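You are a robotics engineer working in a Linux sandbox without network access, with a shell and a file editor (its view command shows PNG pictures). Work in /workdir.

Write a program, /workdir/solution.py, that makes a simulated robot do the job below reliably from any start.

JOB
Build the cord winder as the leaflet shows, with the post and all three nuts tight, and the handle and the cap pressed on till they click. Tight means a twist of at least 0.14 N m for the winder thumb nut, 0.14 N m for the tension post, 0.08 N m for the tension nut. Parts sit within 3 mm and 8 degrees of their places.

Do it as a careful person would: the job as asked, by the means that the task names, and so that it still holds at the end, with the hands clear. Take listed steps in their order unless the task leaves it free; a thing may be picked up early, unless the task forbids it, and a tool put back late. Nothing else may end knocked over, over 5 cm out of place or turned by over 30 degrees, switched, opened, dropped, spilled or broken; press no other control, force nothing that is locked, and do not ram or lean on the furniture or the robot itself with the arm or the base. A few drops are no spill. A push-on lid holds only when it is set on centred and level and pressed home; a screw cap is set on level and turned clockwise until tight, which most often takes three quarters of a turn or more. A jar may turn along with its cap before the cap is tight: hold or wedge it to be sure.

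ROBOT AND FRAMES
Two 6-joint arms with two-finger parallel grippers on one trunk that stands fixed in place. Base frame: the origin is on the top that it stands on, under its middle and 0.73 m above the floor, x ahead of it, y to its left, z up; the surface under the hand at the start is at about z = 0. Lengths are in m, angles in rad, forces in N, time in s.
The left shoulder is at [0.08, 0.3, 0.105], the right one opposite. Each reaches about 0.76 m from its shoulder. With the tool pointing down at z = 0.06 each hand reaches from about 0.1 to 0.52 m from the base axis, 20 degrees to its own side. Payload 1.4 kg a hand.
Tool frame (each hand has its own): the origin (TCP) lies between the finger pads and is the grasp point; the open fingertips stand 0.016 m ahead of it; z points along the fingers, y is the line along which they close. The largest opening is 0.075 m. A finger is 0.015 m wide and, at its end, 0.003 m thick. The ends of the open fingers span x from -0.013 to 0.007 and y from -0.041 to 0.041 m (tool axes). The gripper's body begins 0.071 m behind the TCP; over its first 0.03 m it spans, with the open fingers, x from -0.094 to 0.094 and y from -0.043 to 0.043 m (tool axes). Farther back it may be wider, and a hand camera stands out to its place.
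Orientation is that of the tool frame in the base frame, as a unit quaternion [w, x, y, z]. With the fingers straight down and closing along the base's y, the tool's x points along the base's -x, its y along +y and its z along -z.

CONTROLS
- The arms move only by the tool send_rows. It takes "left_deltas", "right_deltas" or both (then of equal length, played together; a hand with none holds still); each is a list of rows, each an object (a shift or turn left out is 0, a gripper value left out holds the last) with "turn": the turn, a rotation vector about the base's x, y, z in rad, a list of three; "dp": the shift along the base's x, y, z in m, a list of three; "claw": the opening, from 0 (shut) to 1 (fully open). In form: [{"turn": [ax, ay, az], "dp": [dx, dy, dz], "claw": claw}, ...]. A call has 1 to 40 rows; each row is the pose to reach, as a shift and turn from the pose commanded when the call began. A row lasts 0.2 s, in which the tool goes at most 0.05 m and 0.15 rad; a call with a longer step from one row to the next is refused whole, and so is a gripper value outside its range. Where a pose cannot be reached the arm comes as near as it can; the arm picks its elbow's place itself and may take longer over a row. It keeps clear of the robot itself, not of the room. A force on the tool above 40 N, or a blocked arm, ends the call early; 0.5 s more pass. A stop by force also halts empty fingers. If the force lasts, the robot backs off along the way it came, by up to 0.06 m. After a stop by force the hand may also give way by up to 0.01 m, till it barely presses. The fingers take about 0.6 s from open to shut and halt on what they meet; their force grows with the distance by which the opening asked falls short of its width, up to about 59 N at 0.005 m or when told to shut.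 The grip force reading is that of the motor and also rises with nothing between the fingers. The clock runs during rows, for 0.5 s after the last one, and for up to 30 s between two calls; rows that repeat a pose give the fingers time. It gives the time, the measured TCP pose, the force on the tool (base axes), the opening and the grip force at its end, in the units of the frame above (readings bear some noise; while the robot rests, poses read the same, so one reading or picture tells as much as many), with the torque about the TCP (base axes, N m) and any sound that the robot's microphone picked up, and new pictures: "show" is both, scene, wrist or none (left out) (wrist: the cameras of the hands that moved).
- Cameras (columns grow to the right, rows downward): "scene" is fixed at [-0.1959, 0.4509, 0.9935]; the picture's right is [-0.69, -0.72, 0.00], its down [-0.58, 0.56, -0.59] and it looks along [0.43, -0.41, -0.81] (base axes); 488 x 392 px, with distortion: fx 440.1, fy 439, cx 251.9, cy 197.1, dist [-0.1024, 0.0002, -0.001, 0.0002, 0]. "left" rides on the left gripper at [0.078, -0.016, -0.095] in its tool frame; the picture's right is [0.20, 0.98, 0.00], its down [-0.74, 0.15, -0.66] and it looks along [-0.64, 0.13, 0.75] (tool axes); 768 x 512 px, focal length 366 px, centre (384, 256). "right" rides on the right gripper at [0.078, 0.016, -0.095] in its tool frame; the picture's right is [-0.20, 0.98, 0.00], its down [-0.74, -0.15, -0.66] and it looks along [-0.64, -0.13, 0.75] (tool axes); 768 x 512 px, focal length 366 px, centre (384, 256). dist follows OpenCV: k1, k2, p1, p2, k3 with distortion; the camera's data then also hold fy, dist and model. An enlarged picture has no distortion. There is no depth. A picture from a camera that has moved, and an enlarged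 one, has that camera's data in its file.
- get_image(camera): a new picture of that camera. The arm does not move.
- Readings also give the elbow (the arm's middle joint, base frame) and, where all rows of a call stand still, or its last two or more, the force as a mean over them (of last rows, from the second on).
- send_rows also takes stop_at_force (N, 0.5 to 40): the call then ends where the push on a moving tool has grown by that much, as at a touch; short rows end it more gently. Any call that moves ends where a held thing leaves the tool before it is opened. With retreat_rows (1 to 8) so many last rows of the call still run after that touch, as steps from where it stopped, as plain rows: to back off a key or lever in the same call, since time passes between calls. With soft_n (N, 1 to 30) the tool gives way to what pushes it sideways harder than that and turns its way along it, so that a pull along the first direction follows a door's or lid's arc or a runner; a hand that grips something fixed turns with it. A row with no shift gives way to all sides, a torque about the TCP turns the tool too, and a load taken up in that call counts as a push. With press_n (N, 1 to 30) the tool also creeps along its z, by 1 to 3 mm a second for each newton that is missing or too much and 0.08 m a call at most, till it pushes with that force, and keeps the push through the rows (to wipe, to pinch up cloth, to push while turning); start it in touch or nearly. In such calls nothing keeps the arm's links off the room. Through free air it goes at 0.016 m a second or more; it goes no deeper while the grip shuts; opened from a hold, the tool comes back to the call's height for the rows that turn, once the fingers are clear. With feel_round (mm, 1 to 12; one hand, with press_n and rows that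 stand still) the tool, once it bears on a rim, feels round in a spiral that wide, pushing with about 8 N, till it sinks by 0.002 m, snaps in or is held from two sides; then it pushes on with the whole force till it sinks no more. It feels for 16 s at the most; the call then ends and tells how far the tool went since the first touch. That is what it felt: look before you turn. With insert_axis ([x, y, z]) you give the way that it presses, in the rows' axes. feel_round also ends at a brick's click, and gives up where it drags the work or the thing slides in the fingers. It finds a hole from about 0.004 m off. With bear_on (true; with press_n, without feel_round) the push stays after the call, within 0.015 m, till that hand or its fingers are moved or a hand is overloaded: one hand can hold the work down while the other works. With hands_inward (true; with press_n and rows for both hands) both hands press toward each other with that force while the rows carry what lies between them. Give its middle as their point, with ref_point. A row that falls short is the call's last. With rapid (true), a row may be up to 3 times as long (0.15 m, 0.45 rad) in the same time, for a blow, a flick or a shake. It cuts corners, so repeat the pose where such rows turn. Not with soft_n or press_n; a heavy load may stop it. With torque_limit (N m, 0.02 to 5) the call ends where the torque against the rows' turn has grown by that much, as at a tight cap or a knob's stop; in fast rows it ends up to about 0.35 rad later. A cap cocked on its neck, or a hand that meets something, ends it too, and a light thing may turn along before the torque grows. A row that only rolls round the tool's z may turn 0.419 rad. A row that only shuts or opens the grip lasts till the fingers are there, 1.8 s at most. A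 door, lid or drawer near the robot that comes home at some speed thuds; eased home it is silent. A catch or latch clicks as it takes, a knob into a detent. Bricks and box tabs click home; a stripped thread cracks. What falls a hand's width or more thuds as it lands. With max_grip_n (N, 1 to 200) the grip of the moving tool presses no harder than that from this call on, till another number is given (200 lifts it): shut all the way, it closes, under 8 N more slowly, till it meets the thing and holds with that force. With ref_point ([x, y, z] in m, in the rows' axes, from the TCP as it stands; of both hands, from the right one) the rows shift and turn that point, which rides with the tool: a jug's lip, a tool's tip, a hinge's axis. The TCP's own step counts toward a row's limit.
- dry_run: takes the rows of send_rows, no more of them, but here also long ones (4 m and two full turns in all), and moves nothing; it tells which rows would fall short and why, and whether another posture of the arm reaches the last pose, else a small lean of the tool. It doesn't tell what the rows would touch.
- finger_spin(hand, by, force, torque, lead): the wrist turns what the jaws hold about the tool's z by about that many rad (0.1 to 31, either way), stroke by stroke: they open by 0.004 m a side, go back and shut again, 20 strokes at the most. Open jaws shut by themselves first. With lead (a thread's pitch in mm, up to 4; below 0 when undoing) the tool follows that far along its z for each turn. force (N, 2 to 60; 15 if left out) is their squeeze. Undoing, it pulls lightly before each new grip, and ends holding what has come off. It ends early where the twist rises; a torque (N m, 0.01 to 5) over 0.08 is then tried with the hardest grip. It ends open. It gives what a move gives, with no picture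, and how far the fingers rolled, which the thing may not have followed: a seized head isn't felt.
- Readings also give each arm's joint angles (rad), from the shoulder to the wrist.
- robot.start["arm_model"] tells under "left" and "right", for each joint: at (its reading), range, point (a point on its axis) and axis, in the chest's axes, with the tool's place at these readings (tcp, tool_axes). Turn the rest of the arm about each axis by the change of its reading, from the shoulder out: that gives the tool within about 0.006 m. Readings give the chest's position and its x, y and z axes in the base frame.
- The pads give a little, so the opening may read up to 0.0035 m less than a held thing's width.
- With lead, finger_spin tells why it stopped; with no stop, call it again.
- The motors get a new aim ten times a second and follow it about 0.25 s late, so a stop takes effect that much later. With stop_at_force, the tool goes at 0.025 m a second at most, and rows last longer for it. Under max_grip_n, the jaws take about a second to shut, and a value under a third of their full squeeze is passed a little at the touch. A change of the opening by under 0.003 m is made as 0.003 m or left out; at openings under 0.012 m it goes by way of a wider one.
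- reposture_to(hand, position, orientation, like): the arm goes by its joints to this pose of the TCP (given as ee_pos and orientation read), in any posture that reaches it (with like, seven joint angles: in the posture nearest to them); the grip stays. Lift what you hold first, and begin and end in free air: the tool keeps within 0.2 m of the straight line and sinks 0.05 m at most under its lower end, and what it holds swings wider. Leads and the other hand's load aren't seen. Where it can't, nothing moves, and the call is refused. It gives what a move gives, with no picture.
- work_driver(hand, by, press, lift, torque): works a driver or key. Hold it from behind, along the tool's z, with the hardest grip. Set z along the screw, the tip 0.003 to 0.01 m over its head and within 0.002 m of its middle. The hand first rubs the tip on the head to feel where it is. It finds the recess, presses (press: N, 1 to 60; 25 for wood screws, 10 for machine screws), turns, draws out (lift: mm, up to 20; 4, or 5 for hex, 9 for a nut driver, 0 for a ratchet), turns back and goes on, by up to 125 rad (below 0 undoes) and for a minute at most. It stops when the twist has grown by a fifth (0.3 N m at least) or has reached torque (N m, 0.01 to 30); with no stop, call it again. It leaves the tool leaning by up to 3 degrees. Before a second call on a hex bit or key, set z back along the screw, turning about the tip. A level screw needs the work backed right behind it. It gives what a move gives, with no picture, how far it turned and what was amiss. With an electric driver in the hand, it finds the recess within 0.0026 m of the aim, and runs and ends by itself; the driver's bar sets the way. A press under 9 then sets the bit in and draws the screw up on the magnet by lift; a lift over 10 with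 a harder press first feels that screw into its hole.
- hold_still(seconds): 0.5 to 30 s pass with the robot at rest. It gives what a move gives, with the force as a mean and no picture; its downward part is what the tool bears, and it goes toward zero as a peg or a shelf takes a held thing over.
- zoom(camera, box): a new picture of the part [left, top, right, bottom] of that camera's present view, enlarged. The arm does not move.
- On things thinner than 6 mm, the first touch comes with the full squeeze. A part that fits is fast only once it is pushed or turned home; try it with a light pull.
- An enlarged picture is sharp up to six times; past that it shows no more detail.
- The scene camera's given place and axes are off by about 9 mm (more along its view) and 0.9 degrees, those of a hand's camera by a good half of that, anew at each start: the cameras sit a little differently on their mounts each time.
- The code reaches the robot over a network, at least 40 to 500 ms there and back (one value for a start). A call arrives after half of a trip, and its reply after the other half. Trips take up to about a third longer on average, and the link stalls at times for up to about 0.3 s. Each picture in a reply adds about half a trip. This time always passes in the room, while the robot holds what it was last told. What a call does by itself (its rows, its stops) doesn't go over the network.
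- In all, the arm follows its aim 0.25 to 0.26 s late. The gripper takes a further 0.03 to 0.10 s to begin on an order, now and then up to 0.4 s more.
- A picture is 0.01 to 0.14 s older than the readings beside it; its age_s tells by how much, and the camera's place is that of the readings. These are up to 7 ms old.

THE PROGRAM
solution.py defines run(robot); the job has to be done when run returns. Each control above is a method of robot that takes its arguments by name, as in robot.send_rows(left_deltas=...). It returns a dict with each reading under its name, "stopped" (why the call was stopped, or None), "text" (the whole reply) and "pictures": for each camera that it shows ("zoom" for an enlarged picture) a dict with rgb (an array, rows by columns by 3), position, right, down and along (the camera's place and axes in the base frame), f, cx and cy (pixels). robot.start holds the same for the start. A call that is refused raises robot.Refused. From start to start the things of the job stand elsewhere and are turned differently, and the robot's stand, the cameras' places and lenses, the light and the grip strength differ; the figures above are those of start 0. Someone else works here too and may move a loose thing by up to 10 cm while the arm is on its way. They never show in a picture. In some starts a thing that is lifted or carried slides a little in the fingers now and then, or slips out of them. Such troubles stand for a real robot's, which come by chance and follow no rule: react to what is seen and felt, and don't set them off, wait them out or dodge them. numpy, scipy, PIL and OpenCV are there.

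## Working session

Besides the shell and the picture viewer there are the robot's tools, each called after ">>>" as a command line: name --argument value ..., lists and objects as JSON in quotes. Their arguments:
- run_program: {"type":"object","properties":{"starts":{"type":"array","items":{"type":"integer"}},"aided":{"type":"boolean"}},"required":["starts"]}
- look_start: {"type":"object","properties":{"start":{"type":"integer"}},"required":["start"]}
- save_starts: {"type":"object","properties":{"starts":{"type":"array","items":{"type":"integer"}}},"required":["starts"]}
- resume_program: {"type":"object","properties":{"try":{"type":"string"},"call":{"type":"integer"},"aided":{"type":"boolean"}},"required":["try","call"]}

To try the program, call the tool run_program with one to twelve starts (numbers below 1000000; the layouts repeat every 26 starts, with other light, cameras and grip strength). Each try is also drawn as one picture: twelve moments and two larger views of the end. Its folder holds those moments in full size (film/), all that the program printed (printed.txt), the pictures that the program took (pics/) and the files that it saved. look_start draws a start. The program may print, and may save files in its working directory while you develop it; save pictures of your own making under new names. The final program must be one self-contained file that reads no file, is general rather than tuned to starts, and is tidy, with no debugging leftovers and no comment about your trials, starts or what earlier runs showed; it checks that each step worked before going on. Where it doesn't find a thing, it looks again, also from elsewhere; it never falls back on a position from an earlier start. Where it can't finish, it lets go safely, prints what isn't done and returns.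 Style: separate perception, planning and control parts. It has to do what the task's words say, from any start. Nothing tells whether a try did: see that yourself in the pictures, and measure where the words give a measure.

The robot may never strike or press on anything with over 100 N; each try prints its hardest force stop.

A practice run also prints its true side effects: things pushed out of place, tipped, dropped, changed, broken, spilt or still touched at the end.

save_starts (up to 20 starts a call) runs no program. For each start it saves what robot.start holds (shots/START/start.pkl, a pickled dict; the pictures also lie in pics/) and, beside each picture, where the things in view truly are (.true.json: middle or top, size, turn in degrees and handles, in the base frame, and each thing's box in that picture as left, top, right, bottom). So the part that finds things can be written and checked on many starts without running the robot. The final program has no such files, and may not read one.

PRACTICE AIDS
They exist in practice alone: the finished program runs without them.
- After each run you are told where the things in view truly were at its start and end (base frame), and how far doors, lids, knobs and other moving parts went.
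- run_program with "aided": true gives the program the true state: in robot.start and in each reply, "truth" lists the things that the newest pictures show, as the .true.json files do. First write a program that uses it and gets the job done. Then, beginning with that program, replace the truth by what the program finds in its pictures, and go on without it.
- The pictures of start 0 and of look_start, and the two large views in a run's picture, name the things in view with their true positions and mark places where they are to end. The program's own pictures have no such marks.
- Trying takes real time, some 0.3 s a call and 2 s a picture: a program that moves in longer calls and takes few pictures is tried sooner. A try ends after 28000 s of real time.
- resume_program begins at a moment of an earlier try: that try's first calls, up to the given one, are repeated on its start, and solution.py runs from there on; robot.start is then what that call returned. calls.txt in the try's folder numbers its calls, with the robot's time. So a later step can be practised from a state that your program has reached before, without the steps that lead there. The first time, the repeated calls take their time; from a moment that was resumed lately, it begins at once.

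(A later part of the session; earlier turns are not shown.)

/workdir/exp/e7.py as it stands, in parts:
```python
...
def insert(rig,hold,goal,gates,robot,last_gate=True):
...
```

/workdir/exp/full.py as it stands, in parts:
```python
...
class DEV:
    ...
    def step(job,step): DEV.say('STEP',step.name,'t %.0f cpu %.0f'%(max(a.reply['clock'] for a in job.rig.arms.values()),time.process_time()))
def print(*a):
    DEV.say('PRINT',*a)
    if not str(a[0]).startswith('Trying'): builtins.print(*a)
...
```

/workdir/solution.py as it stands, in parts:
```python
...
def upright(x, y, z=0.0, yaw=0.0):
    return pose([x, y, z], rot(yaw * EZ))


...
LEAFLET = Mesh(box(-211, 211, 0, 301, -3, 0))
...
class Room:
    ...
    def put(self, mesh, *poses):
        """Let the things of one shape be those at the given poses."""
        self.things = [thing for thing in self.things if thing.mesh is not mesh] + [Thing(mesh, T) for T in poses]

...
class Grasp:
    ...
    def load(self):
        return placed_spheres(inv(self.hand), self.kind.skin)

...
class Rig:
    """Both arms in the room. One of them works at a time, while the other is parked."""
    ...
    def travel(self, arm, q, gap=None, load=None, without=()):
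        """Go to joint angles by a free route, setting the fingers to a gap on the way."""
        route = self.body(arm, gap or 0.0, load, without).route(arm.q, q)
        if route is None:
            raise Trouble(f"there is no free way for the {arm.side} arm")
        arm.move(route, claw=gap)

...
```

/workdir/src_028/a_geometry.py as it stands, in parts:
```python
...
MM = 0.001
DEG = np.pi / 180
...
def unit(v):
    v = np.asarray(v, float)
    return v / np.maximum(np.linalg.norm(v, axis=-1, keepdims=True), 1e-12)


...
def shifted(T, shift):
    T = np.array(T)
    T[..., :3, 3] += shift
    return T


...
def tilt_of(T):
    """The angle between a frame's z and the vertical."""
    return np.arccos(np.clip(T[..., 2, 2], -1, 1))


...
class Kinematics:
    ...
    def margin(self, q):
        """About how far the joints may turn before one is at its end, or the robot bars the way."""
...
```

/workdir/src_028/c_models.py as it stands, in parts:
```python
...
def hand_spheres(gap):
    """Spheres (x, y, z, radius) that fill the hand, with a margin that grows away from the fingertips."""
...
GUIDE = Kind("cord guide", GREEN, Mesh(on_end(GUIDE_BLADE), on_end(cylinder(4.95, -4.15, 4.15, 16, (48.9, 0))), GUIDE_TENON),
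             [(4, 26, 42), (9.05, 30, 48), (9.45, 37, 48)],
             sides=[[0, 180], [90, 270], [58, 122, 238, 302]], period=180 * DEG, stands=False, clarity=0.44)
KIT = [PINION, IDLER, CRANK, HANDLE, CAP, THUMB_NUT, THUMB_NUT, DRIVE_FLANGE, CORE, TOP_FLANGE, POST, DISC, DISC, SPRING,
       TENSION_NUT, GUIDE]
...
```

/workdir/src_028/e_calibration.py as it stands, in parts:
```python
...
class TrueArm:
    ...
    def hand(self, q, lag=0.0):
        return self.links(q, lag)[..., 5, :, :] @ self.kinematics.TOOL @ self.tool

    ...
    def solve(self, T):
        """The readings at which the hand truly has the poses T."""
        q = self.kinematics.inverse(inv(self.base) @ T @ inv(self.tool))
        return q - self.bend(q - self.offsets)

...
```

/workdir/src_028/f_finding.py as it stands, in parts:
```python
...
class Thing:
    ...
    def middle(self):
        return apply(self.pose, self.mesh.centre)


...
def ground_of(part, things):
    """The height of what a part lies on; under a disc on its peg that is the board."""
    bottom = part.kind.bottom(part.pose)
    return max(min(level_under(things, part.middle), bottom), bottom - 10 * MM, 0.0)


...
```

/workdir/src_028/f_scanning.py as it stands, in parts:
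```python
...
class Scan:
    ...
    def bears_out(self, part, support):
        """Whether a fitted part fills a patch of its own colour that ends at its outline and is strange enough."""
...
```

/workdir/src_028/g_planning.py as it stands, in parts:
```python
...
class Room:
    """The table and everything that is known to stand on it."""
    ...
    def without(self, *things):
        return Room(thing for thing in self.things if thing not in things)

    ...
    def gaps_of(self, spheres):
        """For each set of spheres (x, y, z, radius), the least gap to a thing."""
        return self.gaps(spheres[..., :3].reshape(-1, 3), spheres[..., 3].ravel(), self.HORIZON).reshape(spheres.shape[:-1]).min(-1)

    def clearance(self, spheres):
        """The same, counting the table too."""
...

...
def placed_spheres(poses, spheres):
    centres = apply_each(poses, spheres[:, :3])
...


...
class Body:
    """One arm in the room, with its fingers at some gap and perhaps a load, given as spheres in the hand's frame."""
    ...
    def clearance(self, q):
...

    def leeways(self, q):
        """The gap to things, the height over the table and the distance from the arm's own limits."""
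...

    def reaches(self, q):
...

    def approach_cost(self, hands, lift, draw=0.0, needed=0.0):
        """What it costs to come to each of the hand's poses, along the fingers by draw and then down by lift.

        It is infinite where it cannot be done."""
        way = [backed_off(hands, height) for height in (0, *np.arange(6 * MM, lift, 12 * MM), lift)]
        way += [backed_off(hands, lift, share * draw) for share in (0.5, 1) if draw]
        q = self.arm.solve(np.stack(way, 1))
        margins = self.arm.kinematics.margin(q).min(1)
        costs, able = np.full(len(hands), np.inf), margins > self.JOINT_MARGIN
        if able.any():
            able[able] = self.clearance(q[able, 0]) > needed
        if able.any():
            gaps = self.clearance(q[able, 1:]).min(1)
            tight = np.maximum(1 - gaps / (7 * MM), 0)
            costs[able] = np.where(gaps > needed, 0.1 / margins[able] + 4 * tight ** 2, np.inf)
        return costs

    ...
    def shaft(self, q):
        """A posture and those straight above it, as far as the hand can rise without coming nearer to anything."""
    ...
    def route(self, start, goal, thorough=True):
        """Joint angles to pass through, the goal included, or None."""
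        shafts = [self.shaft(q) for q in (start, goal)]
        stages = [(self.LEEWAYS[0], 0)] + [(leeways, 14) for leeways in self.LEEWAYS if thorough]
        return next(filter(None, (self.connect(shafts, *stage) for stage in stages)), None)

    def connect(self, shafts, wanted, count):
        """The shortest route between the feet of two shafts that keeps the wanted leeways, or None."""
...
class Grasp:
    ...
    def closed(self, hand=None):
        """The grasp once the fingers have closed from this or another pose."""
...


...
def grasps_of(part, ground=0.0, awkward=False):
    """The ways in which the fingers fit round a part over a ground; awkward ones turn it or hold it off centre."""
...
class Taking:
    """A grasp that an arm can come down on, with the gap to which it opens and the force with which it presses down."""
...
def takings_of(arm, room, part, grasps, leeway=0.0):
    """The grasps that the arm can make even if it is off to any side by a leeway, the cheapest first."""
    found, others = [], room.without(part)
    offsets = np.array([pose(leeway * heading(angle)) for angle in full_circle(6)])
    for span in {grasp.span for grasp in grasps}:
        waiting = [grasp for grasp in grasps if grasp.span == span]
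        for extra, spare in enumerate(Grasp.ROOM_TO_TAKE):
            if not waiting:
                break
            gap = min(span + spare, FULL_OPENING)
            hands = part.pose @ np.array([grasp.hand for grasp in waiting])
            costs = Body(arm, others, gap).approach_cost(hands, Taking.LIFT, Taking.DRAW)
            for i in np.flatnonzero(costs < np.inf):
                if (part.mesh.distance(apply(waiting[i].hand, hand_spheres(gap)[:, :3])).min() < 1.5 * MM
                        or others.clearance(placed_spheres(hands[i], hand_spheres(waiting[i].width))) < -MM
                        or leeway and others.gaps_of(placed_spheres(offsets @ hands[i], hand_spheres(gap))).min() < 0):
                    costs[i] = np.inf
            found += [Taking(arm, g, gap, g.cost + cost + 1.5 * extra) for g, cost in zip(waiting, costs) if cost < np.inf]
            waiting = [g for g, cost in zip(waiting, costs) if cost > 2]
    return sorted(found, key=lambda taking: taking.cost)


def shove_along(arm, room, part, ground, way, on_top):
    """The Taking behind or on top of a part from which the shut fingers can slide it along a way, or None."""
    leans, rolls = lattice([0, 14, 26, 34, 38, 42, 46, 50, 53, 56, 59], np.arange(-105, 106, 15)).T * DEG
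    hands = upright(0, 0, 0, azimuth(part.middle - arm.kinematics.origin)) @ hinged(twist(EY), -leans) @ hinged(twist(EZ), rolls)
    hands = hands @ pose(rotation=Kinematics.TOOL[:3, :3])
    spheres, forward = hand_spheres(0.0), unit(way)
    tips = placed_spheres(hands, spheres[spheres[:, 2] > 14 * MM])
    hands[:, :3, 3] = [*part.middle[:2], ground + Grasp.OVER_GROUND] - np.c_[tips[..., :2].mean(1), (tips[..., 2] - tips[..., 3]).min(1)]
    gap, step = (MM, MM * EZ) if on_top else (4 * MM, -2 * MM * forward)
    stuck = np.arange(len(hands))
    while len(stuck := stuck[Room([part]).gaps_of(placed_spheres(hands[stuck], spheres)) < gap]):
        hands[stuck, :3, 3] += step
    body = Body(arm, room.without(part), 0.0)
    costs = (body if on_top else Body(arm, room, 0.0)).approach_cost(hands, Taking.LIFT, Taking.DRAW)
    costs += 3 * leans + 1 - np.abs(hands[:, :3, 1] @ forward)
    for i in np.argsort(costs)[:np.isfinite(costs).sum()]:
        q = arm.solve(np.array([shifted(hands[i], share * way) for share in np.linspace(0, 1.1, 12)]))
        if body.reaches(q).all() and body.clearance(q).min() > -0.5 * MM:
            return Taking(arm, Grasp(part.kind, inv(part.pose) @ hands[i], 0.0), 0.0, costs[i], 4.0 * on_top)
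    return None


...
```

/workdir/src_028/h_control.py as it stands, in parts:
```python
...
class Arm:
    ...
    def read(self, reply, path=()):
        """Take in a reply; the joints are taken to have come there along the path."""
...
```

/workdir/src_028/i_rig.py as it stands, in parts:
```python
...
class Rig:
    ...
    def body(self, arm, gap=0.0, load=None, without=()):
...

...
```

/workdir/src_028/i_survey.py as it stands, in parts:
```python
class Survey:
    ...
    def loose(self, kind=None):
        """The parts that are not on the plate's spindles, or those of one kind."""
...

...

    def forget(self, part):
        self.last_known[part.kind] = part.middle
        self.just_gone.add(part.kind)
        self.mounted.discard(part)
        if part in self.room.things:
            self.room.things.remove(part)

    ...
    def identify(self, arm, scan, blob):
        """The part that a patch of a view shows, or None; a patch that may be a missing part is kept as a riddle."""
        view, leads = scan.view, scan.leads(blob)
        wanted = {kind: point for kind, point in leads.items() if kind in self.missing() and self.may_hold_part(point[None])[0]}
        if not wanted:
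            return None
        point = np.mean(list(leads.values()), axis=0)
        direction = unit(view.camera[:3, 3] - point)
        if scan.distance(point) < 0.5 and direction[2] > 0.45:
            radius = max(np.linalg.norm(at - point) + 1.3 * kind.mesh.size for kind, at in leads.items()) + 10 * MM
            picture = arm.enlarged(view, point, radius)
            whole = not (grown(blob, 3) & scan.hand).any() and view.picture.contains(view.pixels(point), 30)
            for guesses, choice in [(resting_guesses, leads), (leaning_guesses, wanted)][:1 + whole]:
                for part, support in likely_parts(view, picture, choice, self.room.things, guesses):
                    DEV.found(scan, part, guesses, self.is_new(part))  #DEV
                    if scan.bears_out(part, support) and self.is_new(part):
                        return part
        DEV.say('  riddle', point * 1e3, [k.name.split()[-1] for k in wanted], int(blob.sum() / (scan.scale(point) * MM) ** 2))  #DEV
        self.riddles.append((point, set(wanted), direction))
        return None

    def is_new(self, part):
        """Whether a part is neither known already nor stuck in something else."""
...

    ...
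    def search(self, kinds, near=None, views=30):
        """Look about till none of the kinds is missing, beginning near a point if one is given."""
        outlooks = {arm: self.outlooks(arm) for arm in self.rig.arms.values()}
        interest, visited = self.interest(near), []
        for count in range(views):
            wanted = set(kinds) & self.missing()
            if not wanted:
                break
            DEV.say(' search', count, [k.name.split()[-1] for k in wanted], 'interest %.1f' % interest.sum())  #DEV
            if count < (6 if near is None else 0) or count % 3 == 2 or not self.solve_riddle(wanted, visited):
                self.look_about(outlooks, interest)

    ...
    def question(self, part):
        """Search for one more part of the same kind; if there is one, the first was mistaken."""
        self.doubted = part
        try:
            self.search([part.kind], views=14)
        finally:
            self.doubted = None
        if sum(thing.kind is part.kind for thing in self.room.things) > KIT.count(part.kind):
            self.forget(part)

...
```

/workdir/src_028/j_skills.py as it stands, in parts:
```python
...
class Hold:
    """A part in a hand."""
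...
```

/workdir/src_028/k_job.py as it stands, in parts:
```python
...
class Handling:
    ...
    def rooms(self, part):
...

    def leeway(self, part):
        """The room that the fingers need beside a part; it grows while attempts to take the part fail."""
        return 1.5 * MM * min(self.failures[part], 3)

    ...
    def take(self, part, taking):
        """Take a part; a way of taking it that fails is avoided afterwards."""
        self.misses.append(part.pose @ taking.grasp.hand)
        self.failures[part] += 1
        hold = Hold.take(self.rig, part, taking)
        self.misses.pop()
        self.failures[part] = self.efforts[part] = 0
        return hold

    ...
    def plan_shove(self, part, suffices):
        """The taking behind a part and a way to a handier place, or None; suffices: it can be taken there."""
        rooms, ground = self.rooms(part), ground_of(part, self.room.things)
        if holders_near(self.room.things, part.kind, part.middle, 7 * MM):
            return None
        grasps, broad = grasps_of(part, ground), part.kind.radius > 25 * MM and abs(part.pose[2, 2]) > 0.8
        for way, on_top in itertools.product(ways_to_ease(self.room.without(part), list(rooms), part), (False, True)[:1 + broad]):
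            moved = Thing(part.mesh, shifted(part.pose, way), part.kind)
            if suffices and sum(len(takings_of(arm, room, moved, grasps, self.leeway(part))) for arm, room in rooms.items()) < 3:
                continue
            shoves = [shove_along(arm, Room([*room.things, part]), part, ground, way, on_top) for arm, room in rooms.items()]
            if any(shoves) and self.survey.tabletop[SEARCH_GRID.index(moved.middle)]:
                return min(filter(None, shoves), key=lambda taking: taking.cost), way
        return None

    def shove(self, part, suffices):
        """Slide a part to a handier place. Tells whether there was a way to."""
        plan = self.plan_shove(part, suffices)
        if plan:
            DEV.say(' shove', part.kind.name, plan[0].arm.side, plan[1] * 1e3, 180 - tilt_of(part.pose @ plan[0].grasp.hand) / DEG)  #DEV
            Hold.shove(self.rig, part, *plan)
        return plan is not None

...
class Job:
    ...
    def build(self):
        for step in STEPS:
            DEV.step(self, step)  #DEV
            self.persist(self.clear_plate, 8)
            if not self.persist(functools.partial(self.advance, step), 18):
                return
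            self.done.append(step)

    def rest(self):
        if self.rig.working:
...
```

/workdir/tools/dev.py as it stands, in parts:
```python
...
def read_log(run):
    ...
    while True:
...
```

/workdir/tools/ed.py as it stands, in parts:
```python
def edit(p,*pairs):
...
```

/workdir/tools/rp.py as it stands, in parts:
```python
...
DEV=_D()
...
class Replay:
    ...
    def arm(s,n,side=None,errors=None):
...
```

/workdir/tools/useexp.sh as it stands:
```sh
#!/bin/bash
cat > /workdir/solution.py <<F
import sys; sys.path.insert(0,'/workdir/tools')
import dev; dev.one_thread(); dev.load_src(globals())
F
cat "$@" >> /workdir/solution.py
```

```bash
cd /workdir && cat > /tmp/e1.py <<'EOF'
exec(open('/workdir/tools/ed.py').read())
edit('g_planning.py',
('''        shafts = [self.shaft(q) for q in (start, goal)]
        stages = [(self.LEEWAYS[0], 0)] + [(leeways, 14) for leeways in self.LEEWAYS if thorough]
''','''        shafts = [self.shaft(q) for q in (start, goal)]
        at_limit = np.minimum(self.LEEWAYS[1:], [np.inf, np.inf, self.leeways(start)[2] - MM])
        stages = [(self.LEEWAYS[0], 0)] + [(leeways, 14) for leeways in (*self.LEEWAYS, *at_limit[at_limit[:, 2] < 2 * MM]) if thorough]
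'''),
('''        """Joint angles to pass through, the goal included, or None."""
''','''        """Joint angles to pass through, the goal included, or None. An arm at its limit may stay so for a while."""
'''),
('''    def approach_cost(self, hands, lift, draw=0.0, needed=0.0):
''','''    def reaches_beyond(self, hand, leeway):
        """Whether the arm can stretch past a pose of the hand by some times a leeway."""
        outward = unit((hand[:3, 3] - self.arm.kinematics.origin) * [1, 1, 0])
        return self.reaches(self.arm.solve(shifted(hand, 3 * leeway * outward)))

    def approach_cost(self, hands, lift, draw=0.0, needed=0.0):
'''),
('''            costs = Body(arm, others, gap).approach_cost(hands, Taking.LIFT, Taking.DRAW)
''','''            body = Body(arm, others, gap)
            costs = body.approach_cost(hands, Taking.LIFT, Taking.DRAW)
'''),
('''                        or leeway and others.gaps_of(placed_spheres(offsets @ hands[i], hand_spheres(gap))).min() < 0):
''','''                        or leeway and others.gaps_of(placed_spheres(offsets @ hands[i], hand_spheres(gap))).min() < 0
                        or leeway and not body.reaches_beyond(hands[i], leeway)):
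'''),
('def shove_along(arm, room, part, ground, way, on_top):','def shove_along(arm, room, part, ground, way, on_top, leeway):'),
('''        if body.reaches(q).all() and body.clearance(q).min() > -0.5 * MM:
''','''        if body.reaches(q).all() and body.reaches_beyond(hands[i], leeway) and body.clearance(q).min() > -0.5 * MM:
'''))
edit('k_job.py',
('''        """The room that the fingers need beside a part; it grows while attempts to take the part fail."""
''','''        """The room that the fingers need beside a part; it grows while attempts to take or slide the part fail."""
'''),
('''        rooms, ground = self.rooms(part), ground_of(part, self.room.things)
''','''        rooms, ground, leeway = self.rooms(part), ground_of(part, self.room.things), self.leeway(part)
'''),
('takings_of(arm, room, moved, grasps, self.leeway(part))','takings_of(arm, room, moved, grasps, leeway)'),
('part, ground, way, on_top) for arm','part, ground, way, on_top, leeway) for arm'),
('''            Hold.shove(self.rig, part, *plan)
''','''            self.failures[part] += 1
            Hold.shove(self.rig, part, *plan)
            self.failures[part] -= 1
'''),
('''            self.done.append(step)
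''','''            self.done.append(step)
            self.survey.weed_out([step.kind])
'''))
edit('i_survey.py',
('''    def forget(self, part):
''','''    def surplus(self, kind):
        """How many more parts of a kind are thought to be there than the kit holds."""
        return sum(thing.kind is kind for thing in self.room.things) - KIT.count(kind)

    def weed_out(self, kinds):
        """Forget the loose parts of those kinds of which there are too many; the real ones are then sought anew."""
        for part in [part for part in self.loose() if part.kind in kinds and self.surplus(part.kind) > 0]:
            DEV.say('  weeded', part.kind.name, part.middle * 1e3)  #DEV
            self.forget(part)

    def forget(self, part):
'''),
('''                    if scan.bears_out(part, support) and self.is_new(part):
                        return part
''','''                    if scan.bears_out(part, support) and self.is_new(part) and (part.kind in wanted or support > 0.42):
                        return part
'''),
('''            if count < (6 if near is None else 0)''','''            if count == 15:
                self.weed_out(KIT)
            if count < (6 if near is None else 0)'''),
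('''        if sum(thing.kind is part.kind for thing in self.room.things) > KIT.count(part.kind):
''','''        if self.surplus(part.kind) > 0:
'''))
EOF
python /tmp/e1.py; cat tools/t23.py | head -40; grep -h " found " runs/02[5-9]*/log.txt | wc -l
```

```text
# false finds, and true finds that came after a rejected rival
exec(open('/workdir/tools/rp.py').read())
import os
for run in sys.argv[1:]:
    if not os.path.exists('runs/'+run+'/log.pkl'): continue
    L=dev.read_log('runs/'+run); calls={n:r for n,name,kw,r,t in L if not name.startswith('note')}
    if 'truth' not in calls[0]: continue
    lines=[' '.join(l.split()) for l in open('runs/'+run+'/log.txt') if ' found ' in l[:16] or ' reject ' in l[:16]]; notes=[(n,kw) for n,name,kw,r,t in L if name=='note:found']
    if len(lines)!=len(notes): continue
    for i,(l,(n,kw)) in enumerate(zip(lines,notes)):
        kind=KBN[kw['kind']]; part=Thing(kind.mesh,kw['pose'],kind)
        tr=[t for m in range(kw['view'],n+1) for t in calls[m].get('truth',[])]
        d=min([np.linalg.norm((part.middle-t['centre'])[:2]) for t in tr if t['name'].replace('winder thumb','thumb')==kind.name],default=9)
        near=min(tr,key=lambda t:np.linalg.norm((part.middle-t['centre'])[:2]),default=None)
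        prev=i and notes[i-1][0]==n and lines[i-1][-4:]==l[-4:]
        if 'found' in l and (d>0.02 or prev): print(run,'TRUE ' if d<0.02 else 'false',l,'| near',near and near['name'],'| after',lines[i-1][10:] if prev else '')
        sh=np.array(l.split('[')[-1].split(']')[0].split(),float)
        if 'reject' in l and d<0.012 and sh[0]<=0.4 and kw['fit'][1]>0.55: print(run,'COLOUR',l)
552
```

```bash
cd /workdir && python tools/t23.py $(ls runs | grep -E "^02[5679]_") 2>&1 | grep -v COLOUR | cut -c1-220 | head -30
cat > exp/e9.py <<'EOF'
import pickle
def real_run(robot):
    s0=pickle.load(open('/workdir/v/start74.pkl','rb'))
    for k in s0:
        if k not in robot.start: robot.start[k]=s0[k]
    rig=Rig(robot); arm=rig.arms['right']; arm.adrift=False
    builtins.print(arm.q.round(3))
    rig.room.put(LEAFLET, upright(2,2))
    route=rig.body(arm).route(arm.q,Rig.PARKED); builtins.print(np.round(route,2))
    rig.travel(arm,np.array([-0.47,0.32,0.09,-0.9,0,0.9])); builtins.print(arm.q.round(3),arm.reply['text'][:200])
EOF
python - <<'EOF'
import sys,pickle; sys.path.insert(0,'/workdir/tools'); import dev
s=dev.read_log('/workdir/runs/029_start74')[0][3]
pickle.dump({k:v for k,v in s.items() if k not in('pictures','truth')},open('/workdir/v/start74.pkl','wb'))
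EOF
tools/useexp.sh exp/full.py exp/e9.py && python -c "exec(open('/workdir/solution.py').read())"
```

```text
025_start93 false 75 found crank handle [ 321.4 -237.9 25.4] tilt 90 sup 0.47 vis 0.91 [0.89 0.95 0.29] rest | near reel core | after 
025_start93 false 77 found tension post [ 358.5 -614.5 17.8] tilt 69 sup 0.48 vis 1.00 [0.74 0.88 0. ] lean | near tension post | after 
025_start93 false 78 found thumb nut [ 310.5 -672.1 6.7] tilt 0 sup 0.58 vis 1.00 [0.8 1. 0. ] rest | near winder thumb nut | after 
025_start93 false 79 found tension disc [ 349.6 -462.6 19.9] tilt 0 sup 0.74 vis 1.00 [0.78 0.98 0. ] rest | near tension disc | after 
025_start93 false 80 found tension disc [ 345.7 -527.3 23.9] tilt 179 sup 0.75 vis 1.00 [0.82 0.99 0. ] rest | near tension disc | after 
025_start93 false 81 found tension nut [ 352.5 -328.3 20.2] tilt 0 sup 0.71 vis 1.00 [0.69 0.96 0. ] rest | near tension nut | after 
025_start93 false 84 found tension spring [ 206.4 -460.9 6.9] tilt 0 sup 0.54 vis 1.00 [1. 1. 0.] rest | near tension spring | after 
025_start93 false 106 found thumb nut [ 463.1 -377.2 6.8] tilt 0 sup 0.55 vis 1.00 [0.8 1. 0. ] rest | near winder thumb nut | after 
025_start93 false 114 found drive flange [ 186.8 -625.6 5.6] tilt 1 sup 0.54 vis 0.86 [0.8 1. 0. ] rest | near drive flange | after 
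025_start93 false 118 found top flange [ 552.2 -683.8 5.5] tilt 0 sup 0.87 vis 1.00 [0.9 1. 0. ] rest | near top flange | after 
025_start93 false 119 found cord guide [ 459.2 -595.5 41. ] tilt 0 sup 0.84 vis 1.00 [0.73 0.96 0. ] rest | near cord guide | after 
025_start96 false 75 found crank handle [ 446.4 -170.8 9.5] tilt 90 sup 0.47 vis 0.86 [1. 0.82 0.25] rest | near reel core | after 
025_start98 false 70 found cord guide [ 287.9 -548.5 41. ] tilt 0 sup 1.00 vis 0.87 [0.8 0.95 0. ] rest | near cord guide | after 
025_start98 TRUE  72 found thumb nut [ 190.7 -445. 18.9] tilt 0 sup 0.59 vis 0.86 [0.65 0.99 0.2 ] rest | near winder thumb nut | after drive flange [ 181.6 -442.4 42.2] tilt 91 sup 0.59 vis 0.74 [0.05 0.2 0.24] rest
025_start98 false 73 found tension spring [ 222.6 -603.8 7. ] tilt 0 sup 0.59 vis 1.00 [0.73 0.92 0. ] rest | near tension spring | after 
025_start98 false 86 found tension nut [ 380.7 -582.4 6.6] tilt 0 sup 0.74 vis 1.00 [0.8 1. 0. ] rest | near tension nut | after 
025_start98 false 87 found tension post [ 342.6 -550.6 11. ] tilt 88 sup 0.47 vis 0.84 [0.8 0.92 0. ] rest | near tension post | after 
026_start114 false 66 found top flange [ 232.8 -194.3 5.3] tilt 1 sup 0.87 vis 0.76 [0.9 1. 0.2] rest | near top flange | after 
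026_start114 false 71 found tension disc [ 516.1 -333.4 23.8] tilt 179 sup 0.73 vis 1.00 [0.84 1. 0. ] rest | near tension disc | after 
026_start114 false 72 found tension disc [ 471.1 -286.6 19.8] tilt 0 sup 0.60 vis 1.00 [0.68 0.97 0. ] rest | near tension disc | after 
026_start114 false 73 found thumb nut [ 416.3 -100. 6.8] tilt 0 sup 0.68 vis 1.00 [0.82 0.9 0. ] rest | near winder thumb nut | after 
026_start114 false 74 found tension nut [ 488.2 -169.8 6.2] tilt 1 sup 0.69 vis 1.00 [0.8 1. 0. ] rest | near tension nut | after 
026_start114 false 75 found tension spring [ 660.8 -223.1 7. ] tilt 0 sup 0.64 vis 0.89 [1. 1. 0.] rest | near tension spring | after 
026_start114 false 79 found drive flange [ 722.7 -241. 5.5] tilt 0 sup 0.70 vis 1.00 [0.8 1. 0. ] rest | near drive flange | after 
026_start114 false 80 found tension post [ 426. -405.1 9.2] tilt 87 sup 0.51 vis 1.00 [0.82 0.98 0. ] rest | near tension post | after 
026_start114 false 81 found thumb nut [ 358.5 -363.6 6.7] tilt 0 sup 0.73 vis 1.00 [0.8 1. 0. ] rest | near winder thumb nut | after 
026_start114 false 82 found cord guide [ 643.2 -297.5 41. ] tilt 0 sup 0.99 vis 0.82 [0.73 0.94 0. ] rest | near cord guide | after 
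026_start114 false 981 found tension spring [ 228.5 -392.5 4.7] tilt 90 sup 0.60 vis 1.00 [0.9 1. 0. ] rest | near tension spring | after 
026_start117 TRUE  72 found tension post [ 374.6 -171.2 22.9] tilt 90 sup 0.42 vis 1.00 [0.89 0.35 0.04] rest | near tension post | after drive flange [ 380.8 -164.9 44.8] tilt 78 sup 0.48 vis 1.00 [0.05 0.25 0.06] rest
026_start121 false 82 found idler cap [ 357.7 -320.6 22.9] tilt 178 sup 0.51 vis 1.00 [0.7 1. 0. ] rest | near tension nut | after tension nut [ 350.9 -322.3 6.1] tilt 1 sup 0.66 vis 1.00 [0.2 1. 0. ] rest
```

>>> resume_program --try "028_start74" --call 959

```text
start 74: the program ran to its end; ended at 1744 s after 0 calls; force stops 0; side effects: cw guide is still touched; picture: runs/031_start74/film.png
truly, at the start (base frame, m): crank wheel middle [0.093, 0.092, 0.031], turned -167.0 degrees; idler gear middle [0.242, 0.055, 0.01], turned -134.0 degrees; reel pinion middle [0.269, 0.17, 0.035], turned 38.0 degrees; drive flange middle [0.491, -0.197, 0.006], turned -41.0 degrees; reel core middle [0.243, -0.285, 0.022], turned -78.0 degrees; top flange middle [0.242, -0.403, 0.006], turned 146.0 degrees; tension disc middle [0.497, -0.32, 0.02], turned -46.0 degrees; tension disc middle [0.542, -0.367, 0.023], turned -46.0 degrees; tension spring middle [0.453, -0.438, 0.007], turned -28.0 degrees; cord guide middle [0.668, -0.33, 0.041], turned -46.0 degrees; winder thumb nut middle [0.538, -0.534, 0.007], turned 7.0 degrees; winder thumb nut middle [0.443, -0.287, 0.012], turned -136.0 degrees; tension post middle [0.288, -0.138, 0.023], turned 22.0 degrees; tension nut middle [0.638, -0.489, 0.007], turned 7.0 degrees; winder parts board middle [0.563, -0.329, 0.013], turned -46.0 degrees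; cord winder leaflet middle [0.548, 0.022, 0.133], turned -42.0 degrees
truly, at the end (base frame, m): idler gear middle [0.329, -0.145, 0.026], turned 28.0 degrees; drive flange middle [0.357, -0.174, 0.036], turned -5.0 degrees; reel core middle [0.357, -0.173, 0.058], turned -133.0 degrees; top flange middle [0.358, -0.174, 0.08], turned 161.0 degrees; tension disc middle [0.402, -0.218, 0.054], turned 118.0 degrees; cord guide middle [0.661, -0.336, 0.066], turned -49.0 degrees; tension post middle [0.402, -0.218, 0.041], turned -99.0 degrees; tension nut middle [0.638, -0.489, 0.007], turned 7.0 degrees; winder parts board middle [0.559, -0.33, 0.013], turned -49.0 degrees; cord cone middle [0.799, -0.163, 0.083], turned -45.0 degrees; cord cone middle [0.873, -0.251, 0.083], turned -45.0 degrees; cord cone middle [0.965, -0.322, 0.083], turned -45.0 degrees; cord winder leaflet middle [0.548, 0.022, 0.133], turned -42.0 degrees
Traceback (most recent call last):
  File "/workdir/src/e_calibration.py", line 70, in __init__
    self.arms = {side: TrueArm(side, start) for side in ("right", "left")}
                       ~~~~~~~^^^^^^^^^^^^^
  File "/workdir/src/e_calibration.py", line 19, in __init__
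    self.mount = self.read_mount = inv(read_hand) @ Picture(start["pictures"][side]).read_pose
                                                            ~~~~~~~~~~~~~~~~~^^^^^^
KeyError: 'right'
cpu 0 mem 96
```

```bash
cd /workdir && sed -i 's/    rig=Rig(robot); arm/    for c in ("left","right"): robot.start["pictures"][c]=robot.get_image(camera=c)["pictures"][c]\n    rig=Rig(robot); arm/' exp/e9.py && tools/useexp.sh exp/full.py exp/e9.py && cat exp/e9.py | head -8
```

```text
import pickle
def real_run(robot):
    s0=pickle.load(open('/workdir/v/start74.pkl','rb'))
    for k in s0:
        if k not in robot.start: robot.start[k]=s0[k]
    for c in ("left","right"): robot.start["pictures"][c]=robot.get_image(camera=c)["pictures"][c]
    rig=Rig(robot); arm=rig.arms['right']; arm.adrift=False
    builtins.print(arm.q.round(3))
```

>>> resume_program --try "028_start74" --call 959

```text
start 74: the program ran to its end; ended at 1749 s after 3 calls; force stops 0; side effects: cw guide is still touched; picture: runs/032_start74/film.png
truly, at the start (base frame, m): crank wheel middle [0.093, 0.092, 0.031], turned -167.0 degrees; idler gear middle [0.242, 0.055, 0.01], turned -134.0 degrees; reel pinion middle [0.269, 0.17, 0.035], turned 38.0 degrees; drive flange middle [0.491, -0.197, 0.006], turned -41.0 degrees; reel core middle [0.243, -0.285, 0.022], turned -78.0 degrees; top flange middle [0.242, -0.403, 0.006], turned 146.0 degrees; tension disc middle [0.497, -0.32, 0.02], turned -46.0 degrees; tension disc middle [0.542, -0.367, 0.023], turned -46.0 degrees; tension spring middle [0.453, -0.438, 0.007], turned -28.0 degrees; cord guide middle [0.668, -0.33, 0.041], turned -46.0 degrees; winder thumb nut middle [0.538, -0.534, 0.007], turned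 7.0 degrees; winder thumb nut middle [0.443, -0.287, 0.012], turned -136.0 degrees; tension post middle [0.288, -0.138, 0.023], turned 22.0 degrees; tension nut middle [0.638, -0.489, 0.007], turned 7.0 degrees; winder parts board middle [0.563, -0.329, 0.013], turned -46.0 degrees; cord winder leaflet middle [0.548, 0.022, 0.133], turned -42.0 degrees
truly, at the end (base frame, m): crank wheel middle [0.278, -0.096, 0.047], turned -38.0 degrees; drive flange middle [0.357, -0.174, 0.036], turned -5.0 degrees; reel core middle [0.357, -0.173, 0.058], turned -133.0 degrees; top flange middle [0.358, -0.174, 0.08], turned 161.0 degrees; tension disc middle [0.402, -0.218, 0.054], turned 118.0 degrees; cord guide middle [0.439, -0.534, 0.059], turned -18.0 degrees; winder thumb nut middle [0.286, -0.103, 0.062], turned 99.0 degrees; crank handle middle [0.247, -0.072, 0.072], turned 142.0 degrees; winder thumb nut middle [0.358, -0.174, 0.094], turned 25.0 degrees; tension nut middle [0.638, -0.489, 0.007], turned 7.0 degrees; winder parts board middle [0.559, -0.33, 0.013], turned -49.0 degrees
[-0.036  1.162 -1.33  -0.457 -0.132 -0.154]
[[ 0.   -0.45  0.4  -0.1   0.    0.  ]]
[-0.474  0.322  0.075 -0.89   0.021  0.901] clock: 1749.0
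left_ee_pos: [0.199, 0.2992, 0.1706]
left_orientation: [0.072, 0.0, 0.997, -0.001]
left_contact_force: [-0.6, -0.4, 0.5]
left_moment: [0.02, 0.01, 0.04]
left_finger_gap: 0.015
left_finge
cpu 1 mem 112
```

```bash
cd /workdir && cat > tools/t32.py <<'EOF'
exec(open('/workdir/tools/rp.py').read())
R=Replay('029_start74'); n=max(m for m in R.views if m<1000)
things=R.things(n); A=R.arm(n,'right')
guide=next(t for t in things if t.kind is GUIDE)
room=Room([t for t in things if not (t.kind and t.kind is not GUIDE and t.middle[2]<0.06)])
def old(b,s,g):
    shafts=[b.shaft(q) for q in (s,g)]
    return next(filter(None,(b.connect(shafts,*st) for st in [(b.LEEWAYS[0],0)]+[(l,14) for l in b.LEEWAYS])),None)
q=np.array([-0.036,1.162,-1.33,-0.457,-0.132,-0.154])
g=takings_of(A,room,guide,grasps_of(guide,ground_of(guide,room.things)))[4].grasp.closed()
for b in (Body(A,room.without(guide),g.width,g.load),Body(A,room,0.025)):
    print('old',old(b,q,Rig.PARKED) is not None,'new',np.round(b.route(q,Rig.PARKED),2).tolist())
# random postures at or beyond a limit: is there always a way out?
rng=np.random.default_rng(1); b=Body(A,room,0.025); K=A.kinematics; cnt=collections.Counter()
Q=rng.uniform([-1.2,-0.6,-1.36,-1.6,-1.0,-2.06],[1.6,1.3,1.48,-0.03,1.0,2.06],(6000,6))
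for i,q in enumerate(Q):
    k=i%4
    if k==0: q[2]=rng.uniform(-1.36,-1.19)
    if k==1: q[3]=-0.03
    if k==2: q[5]=2.06*np.sign(q[5])
    if k==3 and not -0.06<K.margin(q)<0.01: continue
    H=A.hand(q)
    if not(0.01<H[2,3]<0.14) or tilt_of(H)<115*DEG or b.clearance(q)<-2*MM or K.margin(q)<-0.06: continue
    o=old(b,q,Rig.PARKED) is not None; nw=o or b.route(q,Rig.PARKED) is not None
    cnt[k,o,nw]+=1
    if not nw: print(k,q.round(2).tolist(),(b.leeways(q)*1e3).round(1),H[:3,3]*1e3)
print(sorted(cnt.items()))
EOF
python tools/t32.py
```

```text
old False new [[0.0, -0.45, 0.4, -0.1, 0.0, 0.0]]
old False new [[0.0, -0.45, 0.4, -0.1, 0.0, 0.0]]
2 [-0.27, 0.01, 0.89, -1.1, 0.48, -2.06] [ 3.6 -2.  -0.1] [ 358.  -273.5   15.8]
[((0, False, True), 40), ((0, True, True), 25), ((1, False, True), 7), ((1, True, True), 219), ((2, False, False), 1), ((2, False, True), 2), ((2, True, True), 139), ((3, False, True), 1), ((3, True, True), 10)]
```

```bash
cd /workdir && tools/useexp.sh exp/full.py && python -c "exec(open('/workdir/solution.py').read())"
```

```text
(no output)
```

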